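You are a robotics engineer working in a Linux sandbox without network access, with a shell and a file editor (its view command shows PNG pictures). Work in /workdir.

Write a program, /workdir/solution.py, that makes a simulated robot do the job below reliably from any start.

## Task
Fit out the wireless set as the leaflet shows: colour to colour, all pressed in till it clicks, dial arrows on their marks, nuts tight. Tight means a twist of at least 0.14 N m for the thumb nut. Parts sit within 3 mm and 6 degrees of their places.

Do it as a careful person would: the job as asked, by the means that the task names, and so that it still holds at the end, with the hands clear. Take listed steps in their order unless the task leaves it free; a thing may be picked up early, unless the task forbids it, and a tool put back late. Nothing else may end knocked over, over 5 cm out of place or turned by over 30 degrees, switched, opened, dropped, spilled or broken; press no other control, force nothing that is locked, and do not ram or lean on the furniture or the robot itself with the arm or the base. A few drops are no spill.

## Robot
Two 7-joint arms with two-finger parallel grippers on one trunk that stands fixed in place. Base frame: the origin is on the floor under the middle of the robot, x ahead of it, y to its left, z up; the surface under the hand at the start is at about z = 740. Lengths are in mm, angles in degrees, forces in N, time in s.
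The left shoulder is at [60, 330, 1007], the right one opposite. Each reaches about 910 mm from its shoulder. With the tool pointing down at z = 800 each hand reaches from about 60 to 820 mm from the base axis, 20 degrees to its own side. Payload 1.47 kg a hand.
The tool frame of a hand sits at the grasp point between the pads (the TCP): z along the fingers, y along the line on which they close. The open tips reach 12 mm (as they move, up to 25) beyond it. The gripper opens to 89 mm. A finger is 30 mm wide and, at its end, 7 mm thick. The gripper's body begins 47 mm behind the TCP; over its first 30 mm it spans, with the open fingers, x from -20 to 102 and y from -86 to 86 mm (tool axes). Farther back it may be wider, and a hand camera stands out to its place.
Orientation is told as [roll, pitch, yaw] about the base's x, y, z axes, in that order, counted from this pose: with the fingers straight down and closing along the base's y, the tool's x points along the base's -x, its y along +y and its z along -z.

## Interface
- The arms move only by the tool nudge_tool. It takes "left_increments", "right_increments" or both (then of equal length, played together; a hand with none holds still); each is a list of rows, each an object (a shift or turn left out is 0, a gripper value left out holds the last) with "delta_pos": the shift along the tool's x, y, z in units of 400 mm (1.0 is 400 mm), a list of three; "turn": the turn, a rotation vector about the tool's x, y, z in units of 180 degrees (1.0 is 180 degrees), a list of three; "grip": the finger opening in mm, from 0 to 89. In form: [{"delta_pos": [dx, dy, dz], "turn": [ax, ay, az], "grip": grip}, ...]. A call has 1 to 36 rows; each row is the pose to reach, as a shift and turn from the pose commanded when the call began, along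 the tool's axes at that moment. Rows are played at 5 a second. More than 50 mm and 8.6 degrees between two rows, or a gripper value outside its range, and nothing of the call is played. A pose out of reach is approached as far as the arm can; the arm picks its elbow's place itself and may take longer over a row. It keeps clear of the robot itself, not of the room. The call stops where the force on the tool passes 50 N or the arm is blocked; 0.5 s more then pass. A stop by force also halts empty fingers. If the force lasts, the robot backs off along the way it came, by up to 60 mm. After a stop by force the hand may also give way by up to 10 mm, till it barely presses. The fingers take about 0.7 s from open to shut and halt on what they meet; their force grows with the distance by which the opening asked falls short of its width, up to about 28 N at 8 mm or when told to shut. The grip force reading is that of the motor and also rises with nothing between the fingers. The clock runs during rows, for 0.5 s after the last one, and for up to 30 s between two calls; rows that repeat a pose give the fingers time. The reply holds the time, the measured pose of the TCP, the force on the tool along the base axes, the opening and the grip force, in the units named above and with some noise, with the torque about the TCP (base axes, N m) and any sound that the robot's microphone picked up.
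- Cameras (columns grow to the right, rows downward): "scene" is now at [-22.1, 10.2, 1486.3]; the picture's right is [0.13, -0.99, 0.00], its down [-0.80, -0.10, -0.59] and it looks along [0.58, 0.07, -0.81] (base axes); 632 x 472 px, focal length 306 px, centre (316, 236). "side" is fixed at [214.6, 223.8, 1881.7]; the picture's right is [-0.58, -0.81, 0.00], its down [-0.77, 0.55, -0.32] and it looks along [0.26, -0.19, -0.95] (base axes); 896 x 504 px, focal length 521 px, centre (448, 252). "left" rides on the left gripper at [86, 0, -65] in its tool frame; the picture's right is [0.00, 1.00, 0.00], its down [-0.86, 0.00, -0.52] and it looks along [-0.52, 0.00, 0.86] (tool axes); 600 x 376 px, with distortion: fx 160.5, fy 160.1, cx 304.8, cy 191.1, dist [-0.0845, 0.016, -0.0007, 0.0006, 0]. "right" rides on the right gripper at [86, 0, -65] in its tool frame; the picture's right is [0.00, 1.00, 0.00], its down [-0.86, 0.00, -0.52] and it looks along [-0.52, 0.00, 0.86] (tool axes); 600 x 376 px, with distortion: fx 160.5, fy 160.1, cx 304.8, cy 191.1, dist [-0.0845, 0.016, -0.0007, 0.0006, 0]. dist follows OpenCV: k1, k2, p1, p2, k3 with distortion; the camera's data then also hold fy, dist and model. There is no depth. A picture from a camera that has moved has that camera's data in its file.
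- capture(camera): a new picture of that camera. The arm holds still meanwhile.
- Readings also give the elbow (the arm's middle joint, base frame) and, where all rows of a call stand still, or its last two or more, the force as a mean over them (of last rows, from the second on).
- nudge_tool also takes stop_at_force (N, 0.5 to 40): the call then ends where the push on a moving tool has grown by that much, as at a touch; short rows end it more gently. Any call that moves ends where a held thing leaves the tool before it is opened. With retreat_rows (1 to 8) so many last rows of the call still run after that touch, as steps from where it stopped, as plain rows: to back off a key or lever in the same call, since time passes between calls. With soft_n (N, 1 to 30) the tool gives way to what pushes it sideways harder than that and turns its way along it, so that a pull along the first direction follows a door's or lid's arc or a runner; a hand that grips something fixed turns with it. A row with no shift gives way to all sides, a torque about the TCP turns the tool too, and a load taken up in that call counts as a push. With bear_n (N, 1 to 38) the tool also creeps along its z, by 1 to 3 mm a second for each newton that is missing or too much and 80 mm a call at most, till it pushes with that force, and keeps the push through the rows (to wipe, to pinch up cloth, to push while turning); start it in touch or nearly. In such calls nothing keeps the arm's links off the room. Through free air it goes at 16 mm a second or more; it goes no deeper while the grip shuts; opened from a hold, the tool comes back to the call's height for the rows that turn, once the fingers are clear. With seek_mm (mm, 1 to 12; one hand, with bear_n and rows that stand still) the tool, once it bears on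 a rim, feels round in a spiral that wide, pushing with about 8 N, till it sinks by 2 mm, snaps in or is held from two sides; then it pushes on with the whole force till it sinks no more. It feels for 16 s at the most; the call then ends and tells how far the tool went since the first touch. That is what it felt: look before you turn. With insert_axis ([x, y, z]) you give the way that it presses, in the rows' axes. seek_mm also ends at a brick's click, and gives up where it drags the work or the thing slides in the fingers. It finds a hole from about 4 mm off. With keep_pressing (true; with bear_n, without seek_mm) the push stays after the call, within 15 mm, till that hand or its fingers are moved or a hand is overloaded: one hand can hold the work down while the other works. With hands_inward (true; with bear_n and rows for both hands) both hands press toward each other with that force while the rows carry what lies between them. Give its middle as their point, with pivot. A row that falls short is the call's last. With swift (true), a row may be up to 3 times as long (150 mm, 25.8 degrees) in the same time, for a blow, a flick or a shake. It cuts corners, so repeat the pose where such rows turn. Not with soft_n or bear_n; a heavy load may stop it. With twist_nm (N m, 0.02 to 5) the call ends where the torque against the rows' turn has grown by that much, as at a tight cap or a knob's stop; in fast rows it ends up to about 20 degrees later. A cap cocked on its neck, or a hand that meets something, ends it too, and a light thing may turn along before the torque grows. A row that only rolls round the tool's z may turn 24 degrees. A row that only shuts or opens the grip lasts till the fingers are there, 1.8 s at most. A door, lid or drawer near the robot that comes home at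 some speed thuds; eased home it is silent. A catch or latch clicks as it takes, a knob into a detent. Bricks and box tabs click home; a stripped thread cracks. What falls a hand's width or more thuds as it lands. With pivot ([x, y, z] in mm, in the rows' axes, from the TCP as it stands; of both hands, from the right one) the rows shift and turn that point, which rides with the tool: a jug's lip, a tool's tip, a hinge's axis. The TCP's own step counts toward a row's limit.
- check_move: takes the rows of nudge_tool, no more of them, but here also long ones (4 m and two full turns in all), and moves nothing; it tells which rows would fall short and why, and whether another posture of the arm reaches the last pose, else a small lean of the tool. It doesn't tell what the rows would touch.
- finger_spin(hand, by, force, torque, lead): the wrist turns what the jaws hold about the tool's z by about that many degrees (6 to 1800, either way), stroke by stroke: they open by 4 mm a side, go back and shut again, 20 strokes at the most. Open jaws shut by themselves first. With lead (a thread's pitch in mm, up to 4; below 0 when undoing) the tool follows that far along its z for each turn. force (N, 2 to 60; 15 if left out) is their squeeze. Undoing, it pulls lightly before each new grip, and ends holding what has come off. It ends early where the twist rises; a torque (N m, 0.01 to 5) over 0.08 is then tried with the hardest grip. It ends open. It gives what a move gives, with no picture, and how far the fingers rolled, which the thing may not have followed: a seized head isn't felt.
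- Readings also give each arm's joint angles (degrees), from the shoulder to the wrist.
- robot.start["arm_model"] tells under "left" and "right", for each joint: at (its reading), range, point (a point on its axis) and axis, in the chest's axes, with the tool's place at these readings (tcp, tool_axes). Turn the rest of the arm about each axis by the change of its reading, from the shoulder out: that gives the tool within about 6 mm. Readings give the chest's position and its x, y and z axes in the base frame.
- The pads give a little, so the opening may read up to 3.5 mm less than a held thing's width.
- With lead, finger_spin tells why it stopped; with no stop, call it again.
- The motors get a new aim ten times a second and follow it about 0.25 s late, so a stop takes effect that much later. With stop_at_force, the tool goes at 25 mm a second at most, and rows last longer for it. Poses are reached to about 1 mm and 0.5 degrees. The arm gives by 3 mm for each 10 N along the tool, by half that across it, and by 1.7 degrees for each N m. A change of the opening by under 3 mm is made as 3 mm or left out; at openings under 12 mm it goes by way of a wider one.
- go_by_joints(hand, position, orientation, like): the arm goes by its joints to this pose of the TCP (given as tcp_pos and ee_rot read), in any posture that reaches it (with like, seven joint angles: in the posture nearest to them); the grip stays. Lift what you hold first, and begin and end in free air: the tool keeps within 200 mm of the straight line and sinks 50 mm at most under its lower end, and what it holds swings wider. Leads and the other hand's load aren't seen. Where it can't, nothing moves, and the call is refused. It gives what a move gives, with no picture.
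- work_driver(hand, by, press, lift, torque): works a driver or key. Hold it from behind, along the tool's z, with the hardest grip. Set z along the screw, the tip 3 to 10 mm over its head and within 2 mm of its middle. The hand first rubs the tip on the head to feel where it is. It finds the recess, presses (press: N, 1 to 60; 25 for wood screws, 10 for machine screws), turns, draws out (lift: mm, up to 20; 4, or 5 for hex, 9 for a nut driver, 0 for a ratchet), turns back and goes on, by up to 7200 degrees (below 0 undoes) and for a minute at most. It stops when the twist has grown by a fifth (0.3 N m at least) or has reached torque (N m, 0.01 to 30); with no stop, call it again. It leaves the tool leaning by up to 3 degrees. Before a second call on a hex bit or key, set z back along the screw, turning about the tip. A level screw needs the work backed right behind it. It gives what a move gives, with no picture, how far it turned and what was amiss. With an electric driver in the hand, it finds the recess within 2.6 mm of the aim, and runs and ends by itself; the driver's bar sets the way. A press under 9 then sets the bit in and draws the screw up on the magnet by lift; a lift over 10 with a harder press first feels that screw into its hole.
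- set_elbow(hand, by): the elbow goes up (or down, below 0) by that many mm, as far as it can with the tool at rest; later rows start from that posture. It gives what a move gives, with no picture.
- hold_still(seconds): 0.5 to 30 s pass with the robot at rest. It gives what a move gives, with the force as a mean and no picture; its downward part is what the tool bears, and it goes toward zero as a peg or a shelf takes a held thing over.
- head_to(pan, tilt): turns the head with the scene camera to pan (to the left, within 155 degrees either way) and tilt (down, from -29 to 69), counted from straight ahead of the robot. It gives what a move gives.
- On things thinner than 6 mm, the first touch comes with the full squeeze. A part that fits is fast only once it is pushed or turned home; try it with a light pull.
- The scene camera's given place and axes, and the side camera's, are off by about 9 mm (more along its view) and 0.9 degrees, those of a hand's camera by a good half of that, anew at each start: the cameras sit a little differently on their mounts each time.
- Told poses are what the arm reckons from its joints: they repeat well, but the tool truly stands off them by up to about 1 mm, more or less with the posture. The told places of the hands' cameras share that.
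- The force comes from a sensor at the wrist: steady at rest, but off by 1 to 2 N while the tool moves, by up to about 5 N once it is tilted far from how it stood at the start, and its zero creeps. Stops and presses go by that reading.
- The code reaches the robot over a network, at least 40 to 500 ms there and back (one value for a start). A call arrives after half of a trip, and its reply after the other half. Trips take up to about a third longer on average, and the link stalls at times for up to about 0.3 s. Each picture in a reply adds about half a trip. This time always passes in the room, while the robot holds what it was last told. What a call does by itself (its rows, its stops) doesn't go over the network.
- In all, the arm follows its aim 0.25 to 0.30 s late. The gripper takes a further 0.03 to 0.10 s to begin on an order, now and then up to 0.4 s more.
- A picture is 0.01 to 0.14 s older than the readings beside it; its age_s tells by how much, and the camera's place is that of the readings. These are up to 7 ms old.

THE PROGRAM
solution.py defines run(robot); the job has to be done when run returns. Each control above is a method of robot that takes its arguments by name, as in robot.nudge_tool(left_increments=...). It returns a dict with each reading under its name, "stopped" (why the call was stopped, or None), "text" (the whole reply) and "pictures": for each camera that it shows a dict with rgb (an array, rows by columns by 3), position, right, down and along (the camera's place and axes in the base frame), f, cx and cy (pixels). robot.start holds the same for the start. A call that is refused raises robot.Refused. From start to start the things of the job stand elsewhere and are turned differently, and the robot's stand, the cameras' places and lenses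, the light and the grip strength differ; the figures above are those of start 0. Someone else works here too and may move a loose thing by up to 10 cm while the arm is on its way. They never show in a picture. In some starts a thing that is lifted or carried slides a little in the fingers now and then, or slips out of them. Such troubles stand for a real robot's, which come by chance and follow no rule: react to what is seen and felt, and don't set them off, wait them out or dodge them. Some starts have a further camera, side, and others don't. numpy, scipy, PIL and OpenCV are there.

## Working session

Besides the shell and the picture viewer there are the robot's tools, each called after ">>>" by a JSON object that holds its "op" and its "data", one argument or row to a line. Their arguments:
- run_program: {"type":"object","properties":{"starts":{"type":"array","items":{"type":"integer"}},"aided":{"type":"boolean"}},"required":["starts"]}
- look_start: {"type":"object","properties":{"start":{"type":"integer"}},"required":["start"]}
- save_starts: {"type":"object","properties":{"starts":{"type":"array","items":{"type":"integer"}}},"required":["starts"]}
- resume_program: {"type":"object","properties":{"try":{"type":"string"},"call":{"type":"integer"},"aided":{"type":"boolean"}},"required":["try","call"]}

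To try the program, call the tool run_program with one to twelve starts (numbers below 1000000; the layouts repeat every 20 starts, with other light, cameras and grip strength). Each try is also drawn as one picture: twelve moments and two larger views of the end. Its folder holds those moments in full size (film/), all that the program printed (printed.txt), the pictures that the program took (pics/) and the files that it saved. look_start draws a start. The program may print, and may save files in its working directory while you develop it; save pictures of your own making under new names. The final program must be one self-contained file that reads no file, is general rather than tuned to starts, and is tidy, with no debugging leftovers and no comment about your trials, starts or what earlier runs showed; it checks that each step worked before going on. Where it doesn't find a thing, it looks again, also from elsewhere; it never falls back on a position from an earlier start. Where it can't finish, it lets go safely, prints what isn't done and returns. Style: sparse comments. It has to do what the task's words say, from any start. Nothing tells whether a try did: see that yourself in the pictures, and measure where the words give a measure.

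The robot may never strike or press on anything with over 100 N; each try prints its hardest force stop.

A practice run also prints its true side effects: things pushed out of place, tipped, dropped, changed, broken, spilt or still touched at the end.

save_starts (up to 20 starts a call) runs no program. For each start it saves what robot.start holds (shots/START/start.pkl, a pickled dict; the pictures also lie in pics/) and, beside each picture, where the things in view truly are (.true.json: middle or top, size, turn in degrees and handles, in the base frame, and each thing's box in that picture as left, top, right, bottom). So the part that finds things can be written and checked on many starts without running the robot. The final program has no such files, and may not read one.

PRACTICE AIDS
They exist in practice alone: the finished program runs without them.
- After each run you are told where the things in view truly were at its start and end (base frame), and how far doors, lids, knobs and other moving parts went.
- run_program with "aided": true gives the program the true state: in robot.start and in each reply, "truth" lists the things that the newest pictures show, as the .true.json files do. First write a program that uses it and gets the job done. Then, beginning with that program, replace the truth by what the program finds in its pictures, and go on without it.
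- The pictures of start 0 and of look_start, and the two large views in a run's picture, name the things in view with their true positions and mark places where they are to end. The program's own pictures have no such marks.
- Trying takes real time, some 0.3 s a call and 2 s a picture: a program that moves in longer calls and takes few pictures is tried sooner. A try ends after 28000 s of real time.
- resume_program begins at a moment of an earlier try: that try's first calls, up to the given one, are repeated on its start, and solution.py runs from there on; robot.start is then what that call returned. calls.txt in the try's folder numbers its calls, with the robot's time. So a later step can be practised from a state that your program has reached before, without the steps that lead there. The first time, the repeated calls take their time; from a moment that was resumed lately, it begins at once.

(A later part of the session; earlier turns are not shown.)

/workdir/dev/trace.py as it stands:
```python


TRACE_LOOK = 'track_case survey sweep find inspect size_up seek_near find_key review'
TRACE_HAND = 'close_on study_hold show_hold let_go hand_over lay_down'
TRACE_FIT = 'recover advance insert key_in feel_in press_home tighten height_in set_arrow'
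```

```bash
cd /workdir && cat src/m_look.py
```

```text
# ---------------------------------------------------------------- looking

PARKED, MOST_SWEEPS = (330, 440, 1130), 20


def eye_pose(eye, yaw, down):
    """The tool pose that brings its camera to this place, looking along the yaw and so many degrees down."""
    rot = spin(Z, yaw) @ spin(Y, np.subtract(down, 58.8)) @ TOOL_DOWN
    return pose(rot, eye - turned(rot, CAMERA[:3, 3]))


def way_out(arm, tool, width, world, length=45.0):
    """The freest straight way out of this pose for the fingers, as a shift."""
    angles = np.arange(-90, 91, 10)
    ways = spin(Y, angles) @ -Z @ tool[:3, :3].T
    frames = shifted(tool, ways[:, None] * (length * np.linspace(0.15, 1, 9) ** 2)[:, None])
    gaps = np.minimum(clearance(frames, finger_spheres(width), world), clearance(frames, BODY, world))
    merit = np.minimum(gaps, 4).min(axis=1) + np.minimum(gaps, 20).mean(axis=1) / 5 + ways[:, 2] - np.abs(angles) / 150
    return length * ways[np.argmax(merit - np.minimum(arm.reach(frames[:, -1], Solids())[0], 50) / 10)]


def stiff(shift, turn, rot=np.eye(3)):
    """A stiffness for refine, from how far a pose may be off along and about the axes of rot."""
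    axes = np.kron(np.eye(2), rot)
    return axes @ np.diag(4 / np.square(np.r_[np.broadcast_to(shift, 3), np.broadcast_to(turn, 3)])) @ axes.T


def corrected(view, seen, true):
    """The view, moved so that what it showed at one frame lies at the other."""
    view = copy(view)
    view.told = true @ inverse(seen) @ view.told
    return view


def unseen_side(views, place):
    """The slanting direction from the place that lies farthest from all the views."""
    ways = unit(circle(24) + 0.7 * Z)
    return ways[np.max([ways @ unit(view.eye - place) for view in views] or [ways[:, 0]], axis=0).argmin()]


def key_spin(kind, frame, views, cover, turns):
    """For each turn, how plainly the views show the pale stripe of a valve's key there."""
    stripe = (spin(Z, np.add.outer(turns, (-22, -3, 3, 22))) @ (13 * X))[:, :, None] + np.outer(np.arange(-33, -22, 2.0), Z)
    total, weight = np.zeros(len(turns)), 0.3
    for view in views:
        seen = shifted(frame, refine(kind.shape, frame[None], [view], (2, 1.5, 1), cover, stiff(1.0, 0.2))[0, :3, 3] - frame[:3, 3])
        points, eye = carry(seen, stripe.reshape(-1, 3)).reshape(stripe.shape), carry(inverse(seen), [view.eye])[0]
        light = view.tones(view.project(points))[0]
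        ridge = light[:, 1:3].mean(axis=1) - light[:, ::3].max(axis=1)
        shown = view.shows(points, cover + kind.shape.solids.grown(-1).moved(seen)).all(axis=1)
        trust = shown * np.clip(3 * spin(Z, turns) @ X @ unit(eye * (1, 1, 0)) - 1.7, 0, 1)[:, None] * (130 / np.linalg.norm(eye)) ** 2
        total, weight = total + (trust * np.clip(ridge, 0, 2)).mean(axis=1), weight + trust.mean(axis=1)
    return total / weight


def arrow_spin(kind, frame, views, cover, turns):
    """For each turn, how well the views' pictures of a dial's top match its arrow."""
    arrow = cv2.fillPoly(np.zeros((233, 233), np.uint8), [np.int32(np.multiply(ARROW, 8) + 116)], 1)
    arrow = cv2.GaussianBlur(arrow.astype(np.float32), (0, 0), 6)[::4, ::4]
    face, total, weight = level_grid(pose(), 14.5, 14.5, 11, 0.5), np.zeros(len(turns)), 0.05
    within = (np.linalg.norm(face[..., :2], axis=-1) < 14.5).astype(np.float32)
    for view in views:
        facing = dot(unit(view.eye - frame[:3, 3]), frame[:3, 2])
        if facing > 0.35 and view.shows(carry(frame, face[within > 0][::20]), cover).mean() > 0.85:
            plans = (view.sample(view.project(level_grid(frame @ pose(spin(Z, turn)), 17.5, 17.5, 11, 0.5))).mean(axis=-1) for turn in turns)
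            trust = (facing * 150 / np.linalg.norm(view.eye - frame[:3, 3])) ** 2
            total += trust * np.nan_to_num([cv2.matchTemplate(plan, arrow, cv2.TM_CCOEFF_NORMED, mask=within).max() for plan in plans], posinf=0)
            weight += trust
    return np.maximum(total / weight, 0) ** 2 * 0.6


def best_spin(kind, frame, views, cover, span=180):
    """The frame spun about its axis to where the arrow or key shows, and how plainly it shows."""
    turns = np.arange(-span, span, 1.0)
    scores = (key_spin if kind.sort == "valve" else arrow_spin)(kind, frame, views, cover, turns)
    return frame @ pose(spin(Z, turns[ndimage.gaussian_filter1d(scores, 2, mode="wrap").argmax()])), scores.max()


class Lookout:
    """Keeps track of where things are, and moves the arms among them."""

    def __init__(self, robot):
        state = dict(robot.start, clicks=0)
        self.arms = [Arm(robot, hand, state) for hand in HANDS]
        self.arms[0].other, self.arms[1].other = self.arms[::-1]
        self.parts = [Part(seat.kind) for seat in leaflet()]
        self.room, self.planner, self.ghosts, self.sweeps = None, None, [], 0

    def loose(self):
        return [part for part in self.parts if not part.seat]

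    def world(self, arm):
        things = self.planner.world() if self.planner else box((200, 1500), (-1500, 1500), (0, 1010))
        return things + arm.other.solids()

    def cover(self, part):
        """What may hide the part from a camera."""
        return self.planner.world(part).grown(-0.7).near(part.frame[:3, 3], 200)

    def go(self, arm, tool, then=None, stages=9):
        """Travel to the tool pose, in a posture that also suits the pose that is to follow."""
        world = self.world(arm)
        first, (q,) = arm.reach((tool if then is None else then)[None], world, arm.q, 2.5)
        second, (q,) = arm.reach(tool[None], world, q, 1.25, 6.0)
        if np.isinf(first + second):
            raise Trouble("out of reach")
        arm.travel(q, tool, world, self.room.inside if arm.load else None, stages)

    def park(self, arm):
        tools = pose(spin(Z, np.arange(0, 360, 30)) @ TOOL_DOWN, np.multiply(PARKED, (1, arm.side, 1)))
        for _ in range(3):
            with suppress(Trouble):
                if np.linalg.norm((arm.tool - tools[0])[:3, 3]) > 20:
                    self.go(arm, tools[arm.reach(tools, Solids(), arm.q, cling=3.0)[0].argmin()])
                return
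            arm.nudge(shifted(arm.aim, way_out(arm, arm.tool, arm.width, self.world(arm), 60)), stop_at_force=6, step=5)
        raise Trouble(f"the {arm.hand} arm is hemmed in")

    def use(self, arm):
        """Have the other arm keep out of this one's way."""
        if not arm.other.load:
            self.park(arm.other)

    def peek(self, arm, tool, room=0.0):
        """A picture from this pose, raised till the hand has so much room; none if the arm can't get there."""
        with suppress(Trouble):
            if arm.load:
                return []
            self.use(arm)
            if arm.width < 85:
                arm.grip(89)
            tools = shifted(tool, np.outer(np.arange(0, 150, 5), Z))
            self.go(arm, tools[np.argmax(clearance(tools, arm.spheres(), self.planner.world()) > room)], stages=3)
            return [arm.capture()]
        return []

    def overview(self):
        """Views from high above, and the case's frame as they show it."""
        views = []
        for x, apart, yaw, down in ((314, 330, 0, 59), (560, 340, 180, 79), (480, 250, 180, 85), (640, 420, 180, 70)):
            for arm in self.arms:
                with suppress(Trouble):
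                    self.go(arm, eye_pose([x, 70 + arm.side * apart, 1160], yaw, down))
                    views.append(arm.capture())
            if len(views) >= 4:
                cases, likeness = spot_case(views)
                if likeness > 0.24 - 0.01 * len(views):
                    return views, cases[0]
        raise Trouble("the set was not found")

    def view_panel(self, case):
        views = []
        for arm in self.arms:
            for yaw, down in ((-100, 60), (-140, 85), (180, 50), (130, 85), (90, 75)):
                eye = case[:3, 3] + (-20, 80 * arm.side, PANEL) - 195 * spin(Z, arm.side * yaw) @ spin(Y, down) @ X
                views += self.peek(arm, eye_pose(np.minimum(eye, (self.room.far - 45, 1e4, 1e4)), arm.side * yaw, down), 38)
        return views

    def tune_cameras(self, case):
        """Calibrate the hands' cameras on the panel; gives the case's frame."""
        views, guesses, cameras = [], [case], [arm.camera for arm in self.arms]
        for _ in range(2):
            views += self.view_panel(guesses[0])
            with suppress(Trouble):
                guesses = [spot_case(views)[0][0], case]
                case = tune(views, guesses, cameras)
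                for camera in cameras:
                    balance(views, case, camera)
                return case
        raise Trouble("the panel was not recognised")

    def survey(self):
        """Find the set and the parts; look closer at what is doubtful, and again for what is missing."""
        views, case = self.overview()
        room = self.room = Room(case)
        room.extras = box((0, 1500), (-1500, 1500), (0, 865))
        self.planner = Planner(room, self.arms, self.parts)
        room.case = self.tune_cameras(case)
        room.trays = np.array([find_tray(views, room.case, end) for end in (-1, 1)])
        low = self.sweep()
        room.measure(views + low)
        room.measure_back(views + low, Solids())
        self.find(self.parts, low)
        room.measure_back(views + low, union(part.solids for part in self.parts))
        for tries in range(3):
            for part in self.parts:
                if part.frame is not None and part.score < part.kind.sure * (1.15 if tries == 0 and "cream" in part.kind.name else 0.95):
                    with suppress(Trouble):
                        self.inspect(part)
            if tries == 2 or all(part.frame is not None for part in self.parts):
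                break
            self.review()
        found = [part for part in self.parts if part.frame is not None]
        room.measure_back(views + low, union(part.solids for part in found))
        room.holders = union(HOLDERS[part.kind.name].moved(levelled(part.kind, part.frame)) for part in found
                             if part.kind.name in HOLDERS and room.level(part.frame[:3, 3]) == TRAY)

    def sweep(self):
        """Low views all over the table, from other places each time."""
        (_, right, _), (far, left, _) = self.room.spread()
        ahead, aside, down = ((0, 0, 74), (-40, 70, 88), (20, -60, 58))[self.sweeps % 3]
        self.sweeps += 1
        xs, ys = far + ahead - np.array([50, 150, 250, 350]), np.linspace(left + 30, right - 30, 6) + aside
        lanes = [(self.arms[0], ys[2::-1]), (self.arms[1], ys[3:])]
        return [view for arm, own in lanes for lane, y in enumerate(own) for x in xs[::(-1) ** lane]
                for view in self.peek(arm, eye_pose([x, y, 898 + down], 180, down), 10)]

    def find(self, parts, views, near=None, ghosts=()):
        """Look for these parts in the views, all over the table or about a place, but not where the ghosts are."""
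        room = self.room
        low, high = np.array([room.near, room.right, 0]), np.array([room.far + 70, room.left, PANEL + 1 if self.sweeps > 1 else TRAY + 1])
        if near is not None:
            low, high = np.maximum(low, near - 170), np.r_[np.minimum(high, near + 170)[:2], PANEL + 1]
        for part in parts:
            part.frame = None
        if parts and views and np.all(high - low > 40):
            find_parts(parts, [part for part in self.parts if part not in parts] + list(ghosts), views, room, low, high)

    def take_views(self, tools, rays, cost, count, wanted):
        """Pictures from the cheapest of these tool poses, along rays that lie far apart; the first ones from about the wanted sides."""
        arms, holder = [arm for arm in self.arms if not arm.load], union(arm.solids() for arm in self.arms if arm.load)
        spheres = np.r_[finger_spheres(89)[np.r_[0:8, 34:46]], BODY, BETWEEN_FINGERS]
        tips, views = carry(tools, spheres[:8, :3]), []
        cost[(clearance(tools, spheres, self.planner.world() + holder.grown(25) + TRUNK) < 15) | np.any(tips[..., 2] < self.room.level(tips) + 40, axis=1)] = np.inf
        for _ in range(count + 4):
            total = cost + (angle_between(-rays, wanted[len(views)]) / 12 if len(views) < len(wanted) else 0)
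            best = np.argsort(total)[:200]
            costs = np.array([arm.reach(tools[best], self.room.walls() + holder.grown(30), arm.q)[0] + total[best]
                              + 2 * (bool(views) and arm.camera is not views[-1].camera) for arm in arms])
            if np.isinf(costs.min()):
                break
            arm, pick = arms[costs.min(axis=1).argmin()], best[costs.min(axis=0).argmin()]
            new = self.peek(arm, tools[pick])
            if arm.other.load and not new:
                self.park(arm)
            cost += (9 if new else 2) * np.maximum(1 - angle_between(rays, rays[pick]) / 100, 0) ** 2
            cost[pick], views = np.inf, views + new
            if len(views) == count:
                break
        return views

    def look(self, place, size, count, without=(), wanted=(), downs=(35, 52, 70), distances=(90, 125, 170)):
        """Pictures of a place from several sides."""
        yaw, down, distance, aside, lower = np.array(list(itertools.product(range(0, 360, 30), downs, distances, (-35, 0, 35), (0, 15, 30)))).T
        rays, cover = spin(Z, yaw) @ spin(Y, down) @ X, self.planner.world(*without).grown(-0.7).near(place, 200)
        eyes, points = place - rays * (distance + size)[:, None], place + np.r_[circle(5) * 0.6, [0.4 * Z]] * size
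        cost = distance / 40 + np.abs(aside) / 50 + (lower > 15) / 3 + 8 * cover.hide(*np.broadcast_arrays(points, eyes[:, None])).mean(axis=1)
        return self.take_views(eye_pose(eyes, yaw + aside, down + lower), rays, cost, count, wanted)

    def look_at_load(self, arm):
        """The other hand's pictures of what this one holds: across the fingers, between them, and from a third side."""
        part, axes = arm.load, arm.tool[:3, (1, 0)].T
        yaw, down, roll, distance, lower = np.array(list(itertools.product(range(0, 360, 20), (-20, 5, 30), range(0, 360, 90), (80, 110, 150, 200), (-30, 0)))).T
        aims = pose(spin(Z, yaw) @ spin(Y, down) @ spin(X, roll), part.frame[:3, 3])
        tools = aims @ eye_pose(-np.outer(distance + part.kind.size, X), 0, lower)
        points, eyes = np.broadcast_arrays(carry(part.frame, part.kind.shape.skin[::12, :3]), (tools @ CAMERA)[:, None, :3, 3])
        cost = distance / 25 + 4 * gripper_solids(arm.width + 2).moved(arm.tool).hide(points, eyes).mean(axis=1)
        return self.take_views(tools, aims[:, :3, 0], cost, 3, -arm.side * np.sign(axes[:, 1:2]) * axes)

    def size_up(self, part, views):
        """Fit the part afresh near where it was taken to be; gives whether it is there."""
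        kind, place = part.kind, part.frame[:3, 3]
        cover, ground = self.cover(part), self.planner.ground(part).near(place, 90)
        if part.socketed or not views:
            return part.socketed
        fits = [polish(kind, part.frame[None], views, cover, ground)]
        if kind.sort == "coil":
            fits.append(polish(kind, fits[0][0] @ pose(spin(X, np.arange(20, 360, 20))), views, cover, ground))
        if fits[0][1] < kind.sure or kind.sort in ("nut", "knob", "dial", "plug"):
            patch = kind.patches[0]
            fits.append(fit_at(kind, patch, carry(fits[0][0], patch.anchors).mean(axis=0), views, cover, ground))
        frame, part.score = max(fits, key=lambda fit: fit[1])
        part.score *= belief(kind, frame, self.room)
        there = part.score > kind.sure * max(0.6, 0.8 - 0.05 * part.troubles)
        if there:
            part.frame = frame
        return there

    def inspect(self, part):
        """Make sure of the poses of the part and its neighbours from close by; gives the views."""
        kind, place, axis = part.kind, part.frame[:3, 3], part.frame[:3, 2]
        ends = [axis + 0.6 * Z, 0.6 * Z - axis] if kind.name == "knob" and abs(axis[2]) < 0.6 else []
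        views = self.look(place, kind.size, 3, without=[part], wanted=ends)
        there = self.size_up(part, views)
        if 0.5 * kind.sure < part.score < 0.9 * kind.sure:
            views += self.look(place, kind.size, 2, without=[part], wanted=[unseen_side(views, place)])
            there = self.size_up(part, views)
        if not there:
            ghost = Part(kind, part.frame)
            self.seek_near(part, place)
            if part.frame is None or part.score < 0.8 * kind.sure or np.linalg.norm(part.frame[:3, 3] - place) > 4:
                self.ghosts.append(ghost)
                raise Trouble(f"the {kind.name} was not where it had been seen")
        for other in self.loose():
            if other is not part and other.solids.distance(place) < kind.size + 35 and not self.size_up(other, views):
                frame = other.frame
                self.find([other], views, place)
                other.frame = other.frame if other.frame is not None and other.score > other.kind.sure else frame
        return views

    def find_key(self, part, views):
        """Spin the part's frame to its arrow or key; gives whether that was seen."""
        valve, hinted = part.kind.sort == "valve", False
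        if part.frame[2, 2] < (0.97 if valve else 0.3):
            return False
        place, enough = part.frame[:3, 3] - 25 * valve * Z, 0.7 if valve else 0.3
        for _ in range(5):
            frame, plainness = best_spin(part.kind, part.frame, views, self.cover(part))
            if plainness > enough:
                part.frame = frame
                return True
            hinted = valve and plainness > 0.08 and not hinted
            enough = 0.3 if hinted else enough
            side = frame[:3, 0] + 0.7 * Z if hinted else unseen_side(views, place)
            views += self.look(place, 15 if valve else part.kind.size, 1, without=[part], wanted=[side])
        return False

    def seek_near(self, part, place):
        place = place * (1, 1, 0) + (self.room.level(place) + 15) * Z
        self.find([part], self.look(place, 70, 4, downs=(55, 75), distances=(130, 160)), place)

    def follow_case(self, views):
        """The case's frame as these views show it; as it was, if they don't."""
        case, plain = self.room.case, 40 + 30 * len(views)
        cover = union(part.solids for part in self.parts).grown(1).moved(inverse(case))
        seen, agreeing = calibrate(views, case, (), (5, 3, 2), cover)
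        if agreeing.sum() < 1.5 * plain:
            fits = [calibrate(views, guess, (), (14, 10, 7, 5, 3, 2), cover) for guess in [case] + spot_case(views, case)[0]]
            elsewhere, more = max(fits, key=lambda fit: fit[1].sum())
            if more.sum() > max(plain, 1.5 * agreeing.sum()):
                return elsewhere
        return seen if agreeing.sum() > max(plain - 35, len(agreeing) / 2) else case

    def move_case(self, case):
        for part in self.parts:
            if part.seat or part.socketed:
                part.frame = case @ inverse(self.room.case) @ part.frame
        self.room.case = case

    def track_case(self):
        views = self.look(self.room.case[:3, 3] + PANEL * Z, 0, 3, downs=(55, 75), distances=(230, 260))
        self.move_case(self.follow_case(views))

    def review(self):
        """Sweep the table again: follow the case, check the loose parts and look for the missing ones."""
        views = self.sweep()
        self.move_case(self.follow_case(best_views(views, self.room.case[:3, 3] + PANEL * Z, Solids(), 6)))
        lost = [part for part in self.loose() if part.frame is None or not self.size_up(part, best_views(views, part.frame[:3, 3], self.cover(part), 6))]
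        self.find(lost, views, ghosts=self.ghosts)
        self.ghosts = []

    def locate(self, kind):
        """The loose part of this kind that was seen best; sweeps the table for it if need be."""
        for tries in range(4):
            seen = [part for part in self.loose() if part.kind is kind and part.frame is not None]
            if seen:
                return max(seen, key=lambda part: part.score - part.troubles / 10)
            if tries < 3 and self.sweeps < MOST_SWEEPS:
                self.review()
        return None
```

```bash
cd /workdir && cat src/l_plan.py src/g_fit.py
```

```text
# ---------------------------------------------------------------- planning

@dataclass(eq=False)
class Seat:
    """Where a part belongs, in the case's frame; how far above that it enters, and below what height it is surely in."""
    kind: Kind
    frame: np.ndarray
    entry: float
    snug: float
    done: bool = False

    @property
    def snaps(self):
        return self.kind.name not in ("link", "nut")


def leaflet():
    upright = np.eye(3)
    steps = [("link", np.mean(STUDS, axis=0), 829.5, 17, 5, upright)]
    steps += [("nut", stud, 839.2, 12, 9, upright) for stud in STUDS]
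    steps += [("cartridge", CLIPS, 828, 15, 6, spin(Y, 90))]
    steps += [("knob", shaft, 832, 13, 8, upright) for shaft in KNOB_SHAFTS]
    steps += [("dial", shaft, 832, 13, 8, upright) for shaft in DIAL_SHAFTS]
    steps += [(f"{paint} plug", place, 839.2, 11, 6.5, upright) for paint, *place in PLUG_SOCKETS]
    steps += [(f"{paint} coil", place, 844.5 + COIL_RADII[paint], 12, 7, upright) for paint, *place in COIL_SOCKETS]
    steps += [(f"{paint} valve", place, 867, 17, 6.5, spin(Z, -90)) for paint, *place in VALVE_SOCKETS]
    return [Seat(KINDS[name], pose(rot, [*place, z]), entry, snug) for name, place, z, entry, snug, rot in steps]


@dataclass
class Grip:
    arm: Arm
    frame: np.ndarray
    width: float
    askew: bool = False


@dataclass
class Move:
    """A part's way from where it lies to a seat or a resting place, by one grip or by two with a change of hands."""
    cost: float = np.inf
    grips: tuple = ()
    target: np.ndarray = None
    seat: Seat = None


def like_misses(part, tools):
    """The extra cost of tool poses that are turned like those in which the part was missed."""
    return sum(3 * np.exp(-(angle_between(tools[..., :3, 2], tool[:3, 2]) ** 2 + wrap(angle_between(tools[..., :3, 1], tool[:3, 1]), 180) ** 2) / 30 ** 2)
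               for tool in part.missed)


class Planner:
    def __init__(self, room, arms, parts):
        self.room, self.arms, self.parts, self.dice = room, arms, parts, np.random.default_rng(0)

    def ground(self, *without):
        held = [arm.load for arm in self.arms]
        return self.room.ground() + union(part.solids for part in self.parts if part not in (*without, *held))

    def world(self, *without):
        return self.ground(*without) + self.room.fittings() + self.room.walls()

    def takings(self, part, *without):
        """The costs of the grasps where the part lies."""
        start, grasps = levelled(part.kind, part.frame), part.kind.grasps
        return grasps.judge(start, self.world(part, *without), self.arms) + like_misses(part, (start @ grasps.copies)[:, None] @ grasps.frames)

    def snatch(self, part):
        """The cost and grip by which to get a part out of a tight place; the fingers may stand askew and turn it as they shut."""
        world, hull = self.world(part).near(part.frame[:3, 3], 700), carry(part.frame, part.kind.shape.hull)
        axis, best = part.frame[:3, 2 if part.kind.round else 0], (np.inf, None)
        for turn, width, (points, length), _ in grips_of(part.kind.name):
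            if not np.allclose(turn, np.eye(3)):
                continue
            spine, tip = carry(part.frame, points), tip_reach(width)
            spread = np.array([180, 60, 35, 1, 14, 8])
            tries = self.dice.uniform(-1, 1, (4000, 6)) * spread + (0, 0, 0, 0, 0, 8)
            for share in (0.2, 0.15, 0.1, 0.06, 0.04, 0.02, 0.01):
                yaw, lean, roll, along, aside, depth = tries.T
                rots = spin(Z, yaw) @ spin(Y, lean) @ spin(X, roll) @ TOOL_DOWN
                anchors = spine.mean(axis=0) + np.outer(along, spine[-1] - spine[0]) / 2
                tools = pose(rots, anchors - turned(rots, np.c_[aside, 0 * aside, tip - depth]))
                x, y, z = np.moveaxis(carry(inverse(tools), hull), -1, 0)
                y = y * (np.abs(x) < 17) * (z < tip + 1)
                tools, widths = shifted(tools, rots[:, :, 1] * (y.max(axis=1) + y.min(axis=1))[:, None] / 2), np.ptp(y, axis=1)
                x, _, z = np.moveaxis(carry(inverse(tools), spine), -1, 0)
                fingers = np.concatenate([FINGERS[round(width) + 0 * widths.astype(int), :8], FINGERS[np.minimum(widths + 6, 89).astype(int)]], axis=1)
                cost = (pad_cost(x, tip - z, length)[1] + (np.degrees(np.arcsin(np.abs(rots[:, :, 1] @ axis))) / 35) ** 2 + np.maximum(widths - 82, 0) * 50
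                        + grip_risk(tools, fingers, world, part.frame[:3, 3]) + like_misses(part, tools) + (roll / 30) ** 2 + (lean / 60) ** 2)
                order = np.argsort(cost)[:400]
                costs = cost[order] + [np.minimum(arm.reach(shifted(tools[order], 25 * Z), world, spare=6)[0], 80) for arm in self.arms]
                arm, pick = np.divmod(costs.argmin(), len(order))
                if costs.min() < min(best[0], 14):
                    best = costs.min(), Grip(self.arms[arm], inverse(part.frame) @ tools[order[pick]], widths[order[pick]], True)
                tries = np.repeat(tries[order[np.argsort(costs.min(axis=0))[:50]]], 24, axis=0)
                tries += self.dice.normal(0, share, tries.shape) * np.minimum(spread, 90) * self.dice.uniform(0, 2, (len(tries), 1))
        return best

    def join(self, part, taking, giving, target, keyed):
        """The best move, given the costs of the grasps where the part lies and at the target."""
        grasps, spare = part.kind.grasps, inverse(part.frame) @ levelled(part.kind, part.frame)
        free = giving if keyed else np.broadcast_to(giving.min(axis=1, keepdims=True), giving.shape)
        total = taking + free
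        arm, index = np.divmod(total.argmin(), total[0].size)
        cost, holds = total.min(), [(arm, index)]
        for first, second in ((0, 1), (1, 0)):
            if taking[first].min() + free[second].min() + 4.5 < cost:
                pair, take, give = grasps.hand_over(taking[first], free[second], self.dice)
                if pair + 3 < cost:
                    cost, holds = pair + 3, [(first, take), (second, give)]
        if np.isinf(cost):
            return Move()
        arm, (copy, k) = holds[-1][0], np.divmod(holds[-1][1], len(grasps.frames))
        if not keyed:
            target = target @ grasps.copies[giving[arm, :, k].argmin()] @ inverse(grasps.copies[copy])
        grips = [Grip(self.arms[arm], spare @ grasps.frame(index), grasps.width[index % len(grasps.frames)]) for arm, index in holds]
        return Move(cost, grips, target @ inverse(spare))

    def resting_places(self, part, tilt, toward, world, count=5):
        """Poses in open places on the table, the trays or the panel, the handiest first."""
        room, shape = self.room, part.kind.shape
        points = shape.hull @ spin(Y, tilt).T
        radius, height = np.linalg.norm(points[:, :2], axis=1).max(), -points[:, 2].min()
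        spots = level_grid(pose(pos=[(room.near + room.far) / 2, (room.left + room.right) / 2, 0]),
                           (room.far - room.near) / 2, (room.left - room.right) / 2, 0, 15).reshape(-1, 3)
        spots[:, 2] = room.level(spots)
        rims = spots[:, None] + circle(8) * (radius + 12)
        spots = spots[np.all((room.level(rims) == spots[:, 2:]) & room.inside(rims, 20), axis=1)]
        distances = world.distances(spots + 10 * Z)
        rise = world.frames[:, 2, 3] + dot(np.abs(world.frames[:, 2, :3]), world.halves) - spots[:, 2:]
        space, elbow_room = (np.where(rise > least, distances, 1e3).min(axis=1) - radius for least in (2, 60))
        cost = np.linalg.norm(spots - toward, axis=1) / 250 - np.minimum(space, 50) / 25 - np.minimum(elbow_room, 130) / 50
        cost += 1.0 * (spots[:, 2] > TRAY) + 0.5 * (spots[:, 2] < TRAY) + np.where(room.inside(spots, 70), 0, 1)
        chosen = []
        for spot in spots[space > 8][np.argsort(cost[space > 8])]:
            if len(chosen) < count and all(np.linalg.norm(spot - other) > 110 for other in chosen):
                chosen.append(spot)
        yaws = (0,) if tilt % 180 == 0 and part.kind.round else (0, 180, 90, 270)
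        return [pose(spin(Z, yaw) @ spin(Y, tilt), spot + height * Z) for spot in chosen for yaw in yaws]

    def route(self, part, seat, ready=True):
        """The next move that brings the part toward its seat; one that is not ready has to be stood up first."""
        kind, grasps, world = part.kind, part.kind.grasps, self.world(part)
        start, taking = levelled(kind, part.frame), self.takings(part)
        if np.isinf(taking.min()):
            return Move()
        keyed = kind.keyed and ready
        home = self.room.case @ seat.frame @ (inverse(part.frame) @ start if keyed else pose())
        lever = np.linalg.norm((grasps.centre @ seat.frame[:3, :3].T)[:, :2], axis=1) / 15 + 7 * (kind.sort == "coil") * (grasps.width > 40)
        homes = [home, home @ REVERSE][:1 + (kind.name == "cartridge")]
        givings = [grasps.judge(frame, world, self.arms, {"nut": 1, "valve": 31}.get(kind.sort, 65), 38) + lever for frame in homes]
        best = min((self.join(part, taking, giving, frame, keyed) for frame, giving in zip(homes, givings) if ready), key=lambda move: move.cost, default=Move())
        best.seat, onward = seat, np.min(givings, axis=(0, 2))
        for rest in self.resting_places(part, kind.rests[0], (start + home)[:3, 3] / 2, world) if best.cost > 8 else ():
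            there = grasps.judge(rest, world, self.arms)
            rest_of_way = np.min(there.min(axis=1) + onward) + 1
            if np.isinf(rest_of_way) and np.isinf(best.cost):
                rest_of_way = there.min() + 30
            if taking.min() + there.min() + rest_of_way < best.cost:
                move = self.join(part, taking, there, rest, False)
                move.cost += rest_of_way
                best = min(best, move, key=lambda move: move.cost)
            if best.cost < taking.min() + onward.min() + 9:
                break
        return best

    def put_aside(self, part, away_from):
        """A move that lays the part down in the open, much as it lies now."""
        kind, world = part.kind, self.world(part)
        start = levelled(kind, part.frame)
        taking, best = self.takings(part), Move()
        tilt = kind.rests[(spin(Y, np.array(kind.rests))[:, 2] @ start[2, :3]).argmax()]
        tilts = dict.fromkeys([kind.rests[0]] if kind.sort == "coil" or tilt == 46 else [kind.rests[0], tilt])
        for tilt in tilts if np.isfinite(taking.min()) else ():
            for rest in self.resting_places(part, tilt, start[:3, 3], world + post(90, TABLE, PANEL, *away_from[:2]), 3):
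                best = min(best, self.join(part, taking, kind.grasps.judge(rest, world, self.arms), rest, False), key=lambda move: move.cost)
                if best.cost < taking.min() + 6:
                    return best
        return best

    def in_the_way(self, part):
        """Loose neighbours without which the part could be taken much more safely, the worst first."""
        def best(*without):
            return self.takings(part, *without).min()

        near = [other for other in self.parts if other is not part and not other.seat and other.solids.distance(part.frame[:3, 3]) < 90]
        if near and np.isinf(best(*near)):
            near = [other for other in near if other.solids.distance(part.frame[:3, 3]) < 35]
        elif not near or best(*near) + 4 >= best():
            return []
        return sorted(near, key=lambda other: (best(other), other.solids.distance(part.frame[:3, 3])))


# ---------------------------------------------------------------- fitting shapes to pictures

EDGE_WORTH = np.array([{"mirror": 0.3, "none": 0.3}.get(paint, 1) for paint in PAINTS])


def sightlines(shape, frames, view, cover):
    """The outline points of the shape at frames[n] that the view shows, with the way across each edge."""
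    points, tangents, outward, inside, outside, seen = shape.outline(carry(inverse(frames), [view.eye])[:, 0])
    which, rot = np.nonzero(seen)[0], frames[np.nonzero(seen)[0], :3, :3]
    points = turned(rot, points[seen]) + frames[which, :3, 3]
    across = unit(np.cross(points - view.eye, turned(rot, tangents[seen])))
    across *= np.sign(dot(across, turned(rot, outward[seen])))[:, None]
    good = view.shows(points, cover)
    pixels = view.project(points[good])
    stride = (view.project((points + 0.1 * across)[good]) - pixels) * 10
    return which[good], points[good], across[good], pixels, stride, inside[seen][good], outside[seen][good]


def edge_strength(view, pixels, gap, inside, outside):
    """How well the picture shows an edge from one paint to the other at pixels[n, k], looking a gap to both sides."""
    inner, outer = view.sample(pixels - gap), view.sample(pixels + gap)
    contrast = np.linalg.norm(inner - outer, axis=-1) / (np.mean(inner + outer, axis=-1) / 2 + 60)
    inside, outside = inside[:, None], outside[:, None]
    own, past = view.paint(pixels - 1.5 * gap, inside), view.paint(pixels + 1.5 * gap, np.where(outside > 0, outside, inside))
    return contrast, (0.15 + 0.85 * own) * np.where(outside > 0, 0.15 + 0.85 * past, 1 - 0.7 * past)


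def refine(shape, frames, views, reaches, cover=Solids(), stiffness=None):
    """Pull poses frames[n] onto the edges in the views, searching ever less far (mm)."""
    start = frames
    stiffness = np.diag([0.01] * 3 + [0.002] * 3) if stiffness is None else stiffness
    for reach in reaches:
        rows = []
        for view in views:
            which, points, across, pixels, stride, inside, outside = sightlines(shape, frames, view, cover)
            scale, offsets = np.linalg.norm(stride, axis=1), np.linspace(-reach, reach, 17)
            gap = unit(stride) * np.maximum(1, scale * reach / 8)[:, None]
            contrast, match = edge_strength(view, pixels[:, None] + stride[:, None] * offsets[:, None], gap[:, None], inside, outside)
            match = ndimage.maximum_filter1d(match, 3, axis=1)
            shift, height = strongest(contrast ** 0.5 * match * (1 - 0.4 * (offsets / reach) ** 2), offsets)
            lever = np.radians(np.cross(points - frames[which, :3, 3], across))
            rows.append(np.c_[which, across, lever, shift, np.minimum(height / 0.4, 1) ** 3 * scale ** 2 * EDGE_WORTH[inside]])
        rows = np.concatenate(rows)
        which, slope, shift, trust = rows[:, 0].astype(int), rows[:, 1:7], rows[:, 7], rows[:, 8]
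        member = (which == np.arange(len(frames))[:, None]).astype(float)
        drift = np.c_[frames[:, :3, 3] - start[:, :3, 3], Rotation.from_matrix(frames[:, :3, :3] @ start[:, :3, :3].swapaxes(1, 2)).as_rotvec(degrees=True)]
        step = np.zeros((len(frames), 6))
        for tolerance in (0.8, 0.4, 0.3):
            weights = member * trust / (1 + ((dot(slope, step[which]) - shift) / (tolerance * reach)) ** 2)
            normal = (weights @ (slope[:, :, None] * slope[:, None]).reshape(-1, 36)).reshape(-1, 6, 6)
            step = np.linalg.solve(normal + stiffness + 0.01 * np.eye(6), (weights @ (slope * shift[:, None]) - drift @ stiffness)[..., None])[..., 0]
        frames = pose(Rotation.from_rotvec(step[:, 3:], degrees=True).as_matrix() @ frames[:, :3, :3], frames[:, :3, 3] + step[:, :3])
    return frames


def edge_score(shape, frames, views, cover=Solids(), slack=0.0):
    """The share of each pose's outline that the views bear out."""
    total, count = np.zeros((2, len(frames)))
    for view in views:
        which, _, _, pixels, stride, inside, outside = sightlines(shape, frames, view, cover)
        gap = unit(stride) * (1 + slack * np.linalg.norm(stride, axis=1, keepdims=True))
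        contrast, match = edge_strength(view, pixels[:, None], gap[:, None], inside, outside)
        weight = np.where(inside == outside, 0.08, EDGE_WORTH[inside]) * np.linalg.norm(stride, axis=1)
        total += np.bincount(which, weight * (match * contrast / (contrast + 0.15))[:, 0], len(frames))
        count += np.bincount(which, weight, len(frames))
    return total / (count + 5)


def skin_points(shape, frames, view, cover):
    points, normals, paints, areas = shape.skin[:, :3], shape.skin[:, 3:6], shape.skin[:, 6].astype(int), shape.skin[:, 7]
    eyes = carry(inverse(frames), [view.eye])
    facing = dot(unit(eyes - points), normals)
    mirrors_table = (paints == PAINTS.index("mirror")) & (dot(2 * facing[..., None] * normals - unit(eyes - points), frames[:, None, 2, :3]) < 0)
    which, k = np.nonzero((facing > 0.3) & (paints > 0) & ~mirrors_table & ~shape.covered(points + normals + 0 * eyes, eyes))
    world = turned(frames[which, :3, :3], points[k]) + frames[which, :3, 3]
    good = view.shows(world, cover)
    weight = areas[k] * facing[which, k] / np.sum((world - view.eye) ** 2, axis=1) * view.focus[0] ** 2
    return which[good], view.project(world[good]), paints[k][good], weight[good]


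def skin_score(shape, frames, views, cover=Solids()):
    """How well each pose's skin has its paints in the views; small patches count for more than their area."""
    total, seen = np.zeros((2, len(frames) * len(PAINTS)))
    for view in views:
        which, pixels, paints, weight = skin_points(shape, frames, view, cover)
        total += np.bincount(which * len(PAINTS) + paints, weight * view.paint(pixels, paints), len(total))
        seen += np.bincount(which * len(PAINTS) + paints, weight, len(total))
    total, seen = total.reshape(len(frames), -1), seen.reshape(len(frames), -1)
    return np.sum(total / np.sqrt(seen + 1e-6), axis=1) / (np.sum(np.sqrt(seen), axis=1) + 1)


def resting_turns(tilts, step):
    """Rotations that lean a part's axis by each of these tilts toward all sides."""
    return np.array([spin(Z, yaw) @ spin(Y, tilt) for tilt in tilts
                     for yaw in np.linspace(0, 360, max(1, round(360 * np.sin(np.radians(tilt)) / step)), endpoint=False)])
```

```bash
cd /workdir && ls; ls -d tries/* 2>/dev/null | tail -20; cat dev/t110.py; cat mk.sh; cat dev/wrap.py | head -80
```

```text
all27.sh
all35.sh
dev
ds
ex1.py
fakeall.sh
lg.sh
lib0.py
lm.sh
mk.sh
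pics
runs
runs_old
shots
show.py
solution.py
src
start0
v
# offline: cases of held parts with outside views whose believed hold is true; perturb the belief and refit
exec(open('/workdir/dev/base.py').read())
import collections
def cases(sorts=None,runs='020'):
    for d in sorted(glob.glob(f'/workdir/runs/{runs}_*')):
        r=Run(d.split('/')[-1]); arms=arms_of(r)
        for e in r.named('fit_hold'):
            a=e['args'][0]; k=KINDS[a[5][1]]
            if len(e['args'][1])<3 or 'result' not in e or (sorts and k.sort not in sorts): continue
            f=a[2]@a[4]; T=[t for t in e['truth'] if 'centre' in t and k.name in t['name']]
            t=min(T,key=lambda t:np.linalg.norm(t['centre']-f[:3,3])) if T else None
            arm=arms[HANDS.index(a[1])]; arm.state[arm.hand+'_ee_rot']=to_angles(a[2][:3,:3]); arm.state[arm.hand+'_tcp_pos']=a[2][:3,3]; arm.state[arm.hand+'_grip_width']=a[3]
            arm.hold=a[4]; arm.load=Part(k,f)
            yield d[-3:],e,arm,[r.view(n) for _,n in e['args'][1]],t
def true_err(k,f,t):
    if t is None: return np.nan,np.nan
    c=f[:3,3]-{'coil':13.5,'valve':2,'plug':1}.get(k.sort,0)*f[:3,2]; d=np.linalg.norm(t['centre']-c)
    if d>40: return np.nan,np.nan
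    return d,(abs(angle_between(f[:3,2],Z)-t.get('tilt',0)) if k.name!='cartridge' else 0)
if __name__=='__main__' and len(sys.argv)>1:
    for name,e,arm,views,t in cases(sys.argv[1:]):
        k=arm.load.kind; f=arm.load.frame; g,b,kept=fit_hold(arm,views)
        print(name,e['n0'],'%-12s'%k.name,'w%.0f'%arm.width,'belief err %.1f %.0f'%true_err(k,f,t),'| fit err %.1f %.0f'%true_err(k,g,t),'| moved %.1f %.0f'%(np.linalg.norm((g-f)[:3,3]),angle_between(g[:3,2],f[:3,2])),'best %.2f ratio %.2f'%(b/k.sure,b/max(kept,.01)))
# mk.sh [SUBSETS expr | clean]
cd /workdir; rm -f /tmp/claim_*
cat src/*.py > solution.py
if [ "$1" != clean ]; then (cat dev/trace.py; echo "SUBSETS = ${1:-None}"; cat dev/wrap.py) >> solution.py; fi
python -c "import ast;ast.parse(open('solution.py').read())"; wc -l solution.py


# ================================================================ DEV WRAPPER
import os, pickle, time, traceback, functools
np.set_printoptions(precision=1, suppress=True, linewidth=200)
LOG = open('log.txt', 'w'); EVENTS = []; DEPTH = [0]; STATE = {'n': 0, 't': 0, 'truth': [], 'job': None}
def log(*a): print(' ' * DEPTH[0] + ' '.join(map(str, a)), file=LOG, flush=True)
def claim(n=40):
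    for k in range(n):
        try: os.close(os.open(f'/tmp/claim_{k}', os.O_CREAT | os.O_EXCL)); return k
        except FileExistsError: pass
    return 0
class Proxy:
    def __init__(s, r): s.r = r; s.start = r.start; s.Refused = r.Refused
    def __getattr__(s, name):
        def f(**kw):
            t = time.time(); STATE['n'] += 1
            if STATE['t'] > 4800: raise RuntimeError('too long')
            try: r = getattr(s.r, name)(**kw)
            except s.r.Refused as e:
                log('REFUSED', name, str(e)[:90], *([np.round(kw['like']), 'from', np.round(STATE['q' + kw['hand']])] if 'like' in kw else [])); raise
            if r.get('truth'): STATE['truth'] = r['truth']
            if name == 'capture': return r
            STATE['t'] = r['time']; STATE.update({'q' + h: r[h + '_joint angles'] for h in HANDS})
            if 'like' in kw and np.abs(np.subtract(kw['like'], STATE['q' + kw['hand']])).max() > 8: log('STRAYED', np.round(kw['like']), np.round(STATE['q' + kw['hand']]))
            h = kw.get('hand') or ('left' if 'left_increments' in kw else 'right')
            extra = [l[:110] for l in r['text'].split('\n') if l and not l.startswith(('left_', 'right_', 'time', 'chest', 'head pan', 'stopped', 'truth')) and 'joints allow' not in l and 'camera moved' not in l]
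            opts = {k: v for k, v in kw.items() if k in ('stop_at_force', 'bear_n', 'seek_mm', 'twist_nm', 'by')}
            log(f"#{STATE['n']} {name[:5]} {h[0]} t={r['time']:.0f}", np.array(r[h + '_tcp_pos']), np.round(r[h + '_ee_rot']), 'F', np.array(r[h + '_contact_force']), 'g', r[h + '_grip_width'],
                opts or '', (r['stopped'] or '').replace('stopped in row','row').replace('; the commanded pose is now the measured one','').replace(' hand)',')')[:70], extra or '', '%.0fs' % (time.time() - t))
            return r
        return f
def fr(f):
    if f is None: return 'None'
    return f"{f[:3, 3]} z{(f[:3, 2] * 100).round().astype(int)} x{np.degrees(np.arctan2(f[1, 0], f[0, 0])):.0f}"
def truth_of(part):
    if part.frame is None: return ''
    c = [t for t in STATE['truth'] if 'centre' in t and part.kind.name in t['name']]
    if not c: return ''
    t = min(c, key=lambda t: np.linalg.norm(t['centre'] - part.frame[:3, 3]))
    return f"| T-off {np.array(t['centre']) - part.frame[:3, 3]} " + ' '.join(f'{k}={t[k]}' for k in t if k in ('turn', 'tilt', 'turn_deg', 'tilt_deg', 'yaw'))
def brief(x):
    if isinstance(x, Part): return f'<{x.kind.name} {fr(x.frame)} s={x.score:.2f} {truth_of(x)}>'
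    if isinstance(x, Arm): return x.hand + (' ' + brief(x.load) if x.load else '')
    if isinstance(x, Seat): return f'seat {x.kind.name}'
    if isinstance(x, Grip): return f'grip {x.arm.hand} w{x.width:.0f} {fr(x.frame)}'
    if isinstance(x, Move): return f'move {x.cost:.1f} {[brief(g) for g in x.grips]} -> {fr(x.target)} {"SEAT" if x.seat else "REST"}'
    if isinstance(x, View): return f'v{x.n}'
    if isinstance(x, Kind): return x.name
    if isinstance(x, np.ndarray): return fr(x) if x.shape == (4, 4) else str(x) if x.size < 5 else f'arr{x.shape}'
    if isinstance(x, (list, tuple)): return '[' + ' '.join(map(brief, x[:5])) + ']'
    if isinstance(x, float): return f'{x:.2f}'
    if isinstance(x, Solids): return ''
    return str(x)[:60]
def plain(x):
    if isinstance(x, Part): return ('part', x.kind.name, x.frame, x.score, x.seat is not None)
    if isinstance(x, Arm): return ('arm', x.hand, x.tool, x.width, x.hold, plain(x.load), x.q)
    if isinstance(x, View): return ('view', x.n)
    if isinstance(x, Seat): return ('seat', x.kind.name, x.frame)
    if isinstance(x, Kind): return ('kind', x.name)
    if isinstance(x, Grip): return ('grip', x.arm.hand, x.frame, x.width)
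    if isinstance(x, Move): return ('move', x.cost, plain(x.grips), x.target, x.seat is not None)
    if isinstance(x, (list, tuple)): return [plain(y) for y in x]
    if isinstance(x, Solids): return None
    return x
def dump():
    j = STATE['job']
    if j and j.room:
        r = j.room; sol = lambda s: (s.frames, s.halves, s.rounded)
        pickle.dump(dict(events=EVENTS, views=VIEWS, cams={a.hand: (a.camera.mount, a.camera.steel) for a in j.arms},
                         room=dict(holders=sol(r.holders), case=r.case, trays=r.trays, extras=sol(r.extras), back=sol(r.back), stands=sol(r.stands), near=r.near, far=r.far, left=r.left, right=r.right),
                         start={k: v for k, v in j.arms[0].robot.start.items() if k != 'pictures'}), open('events.pkl', 'wb'))
def traced(owner, name, after=True):
    f = getattr(owner, name) if owner else globals()[name]
    @functools.wraps(f)
    def g(*a, **k):
        args = a[1:] if owner else a
        if owner in (Fitter, Lookout, Handler): STATE['job'] = a[0]
        before = [brief(x) for x in args]; log('>', name, *before); DEPTH[0] += 1; c = time.process_time()
        ev = dict(name=name, n0=STATE['n'], args=plain(args), parts=plain(STATE['job'].parts) if STATE['job'] else None); EVENTS.append(ev)
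```

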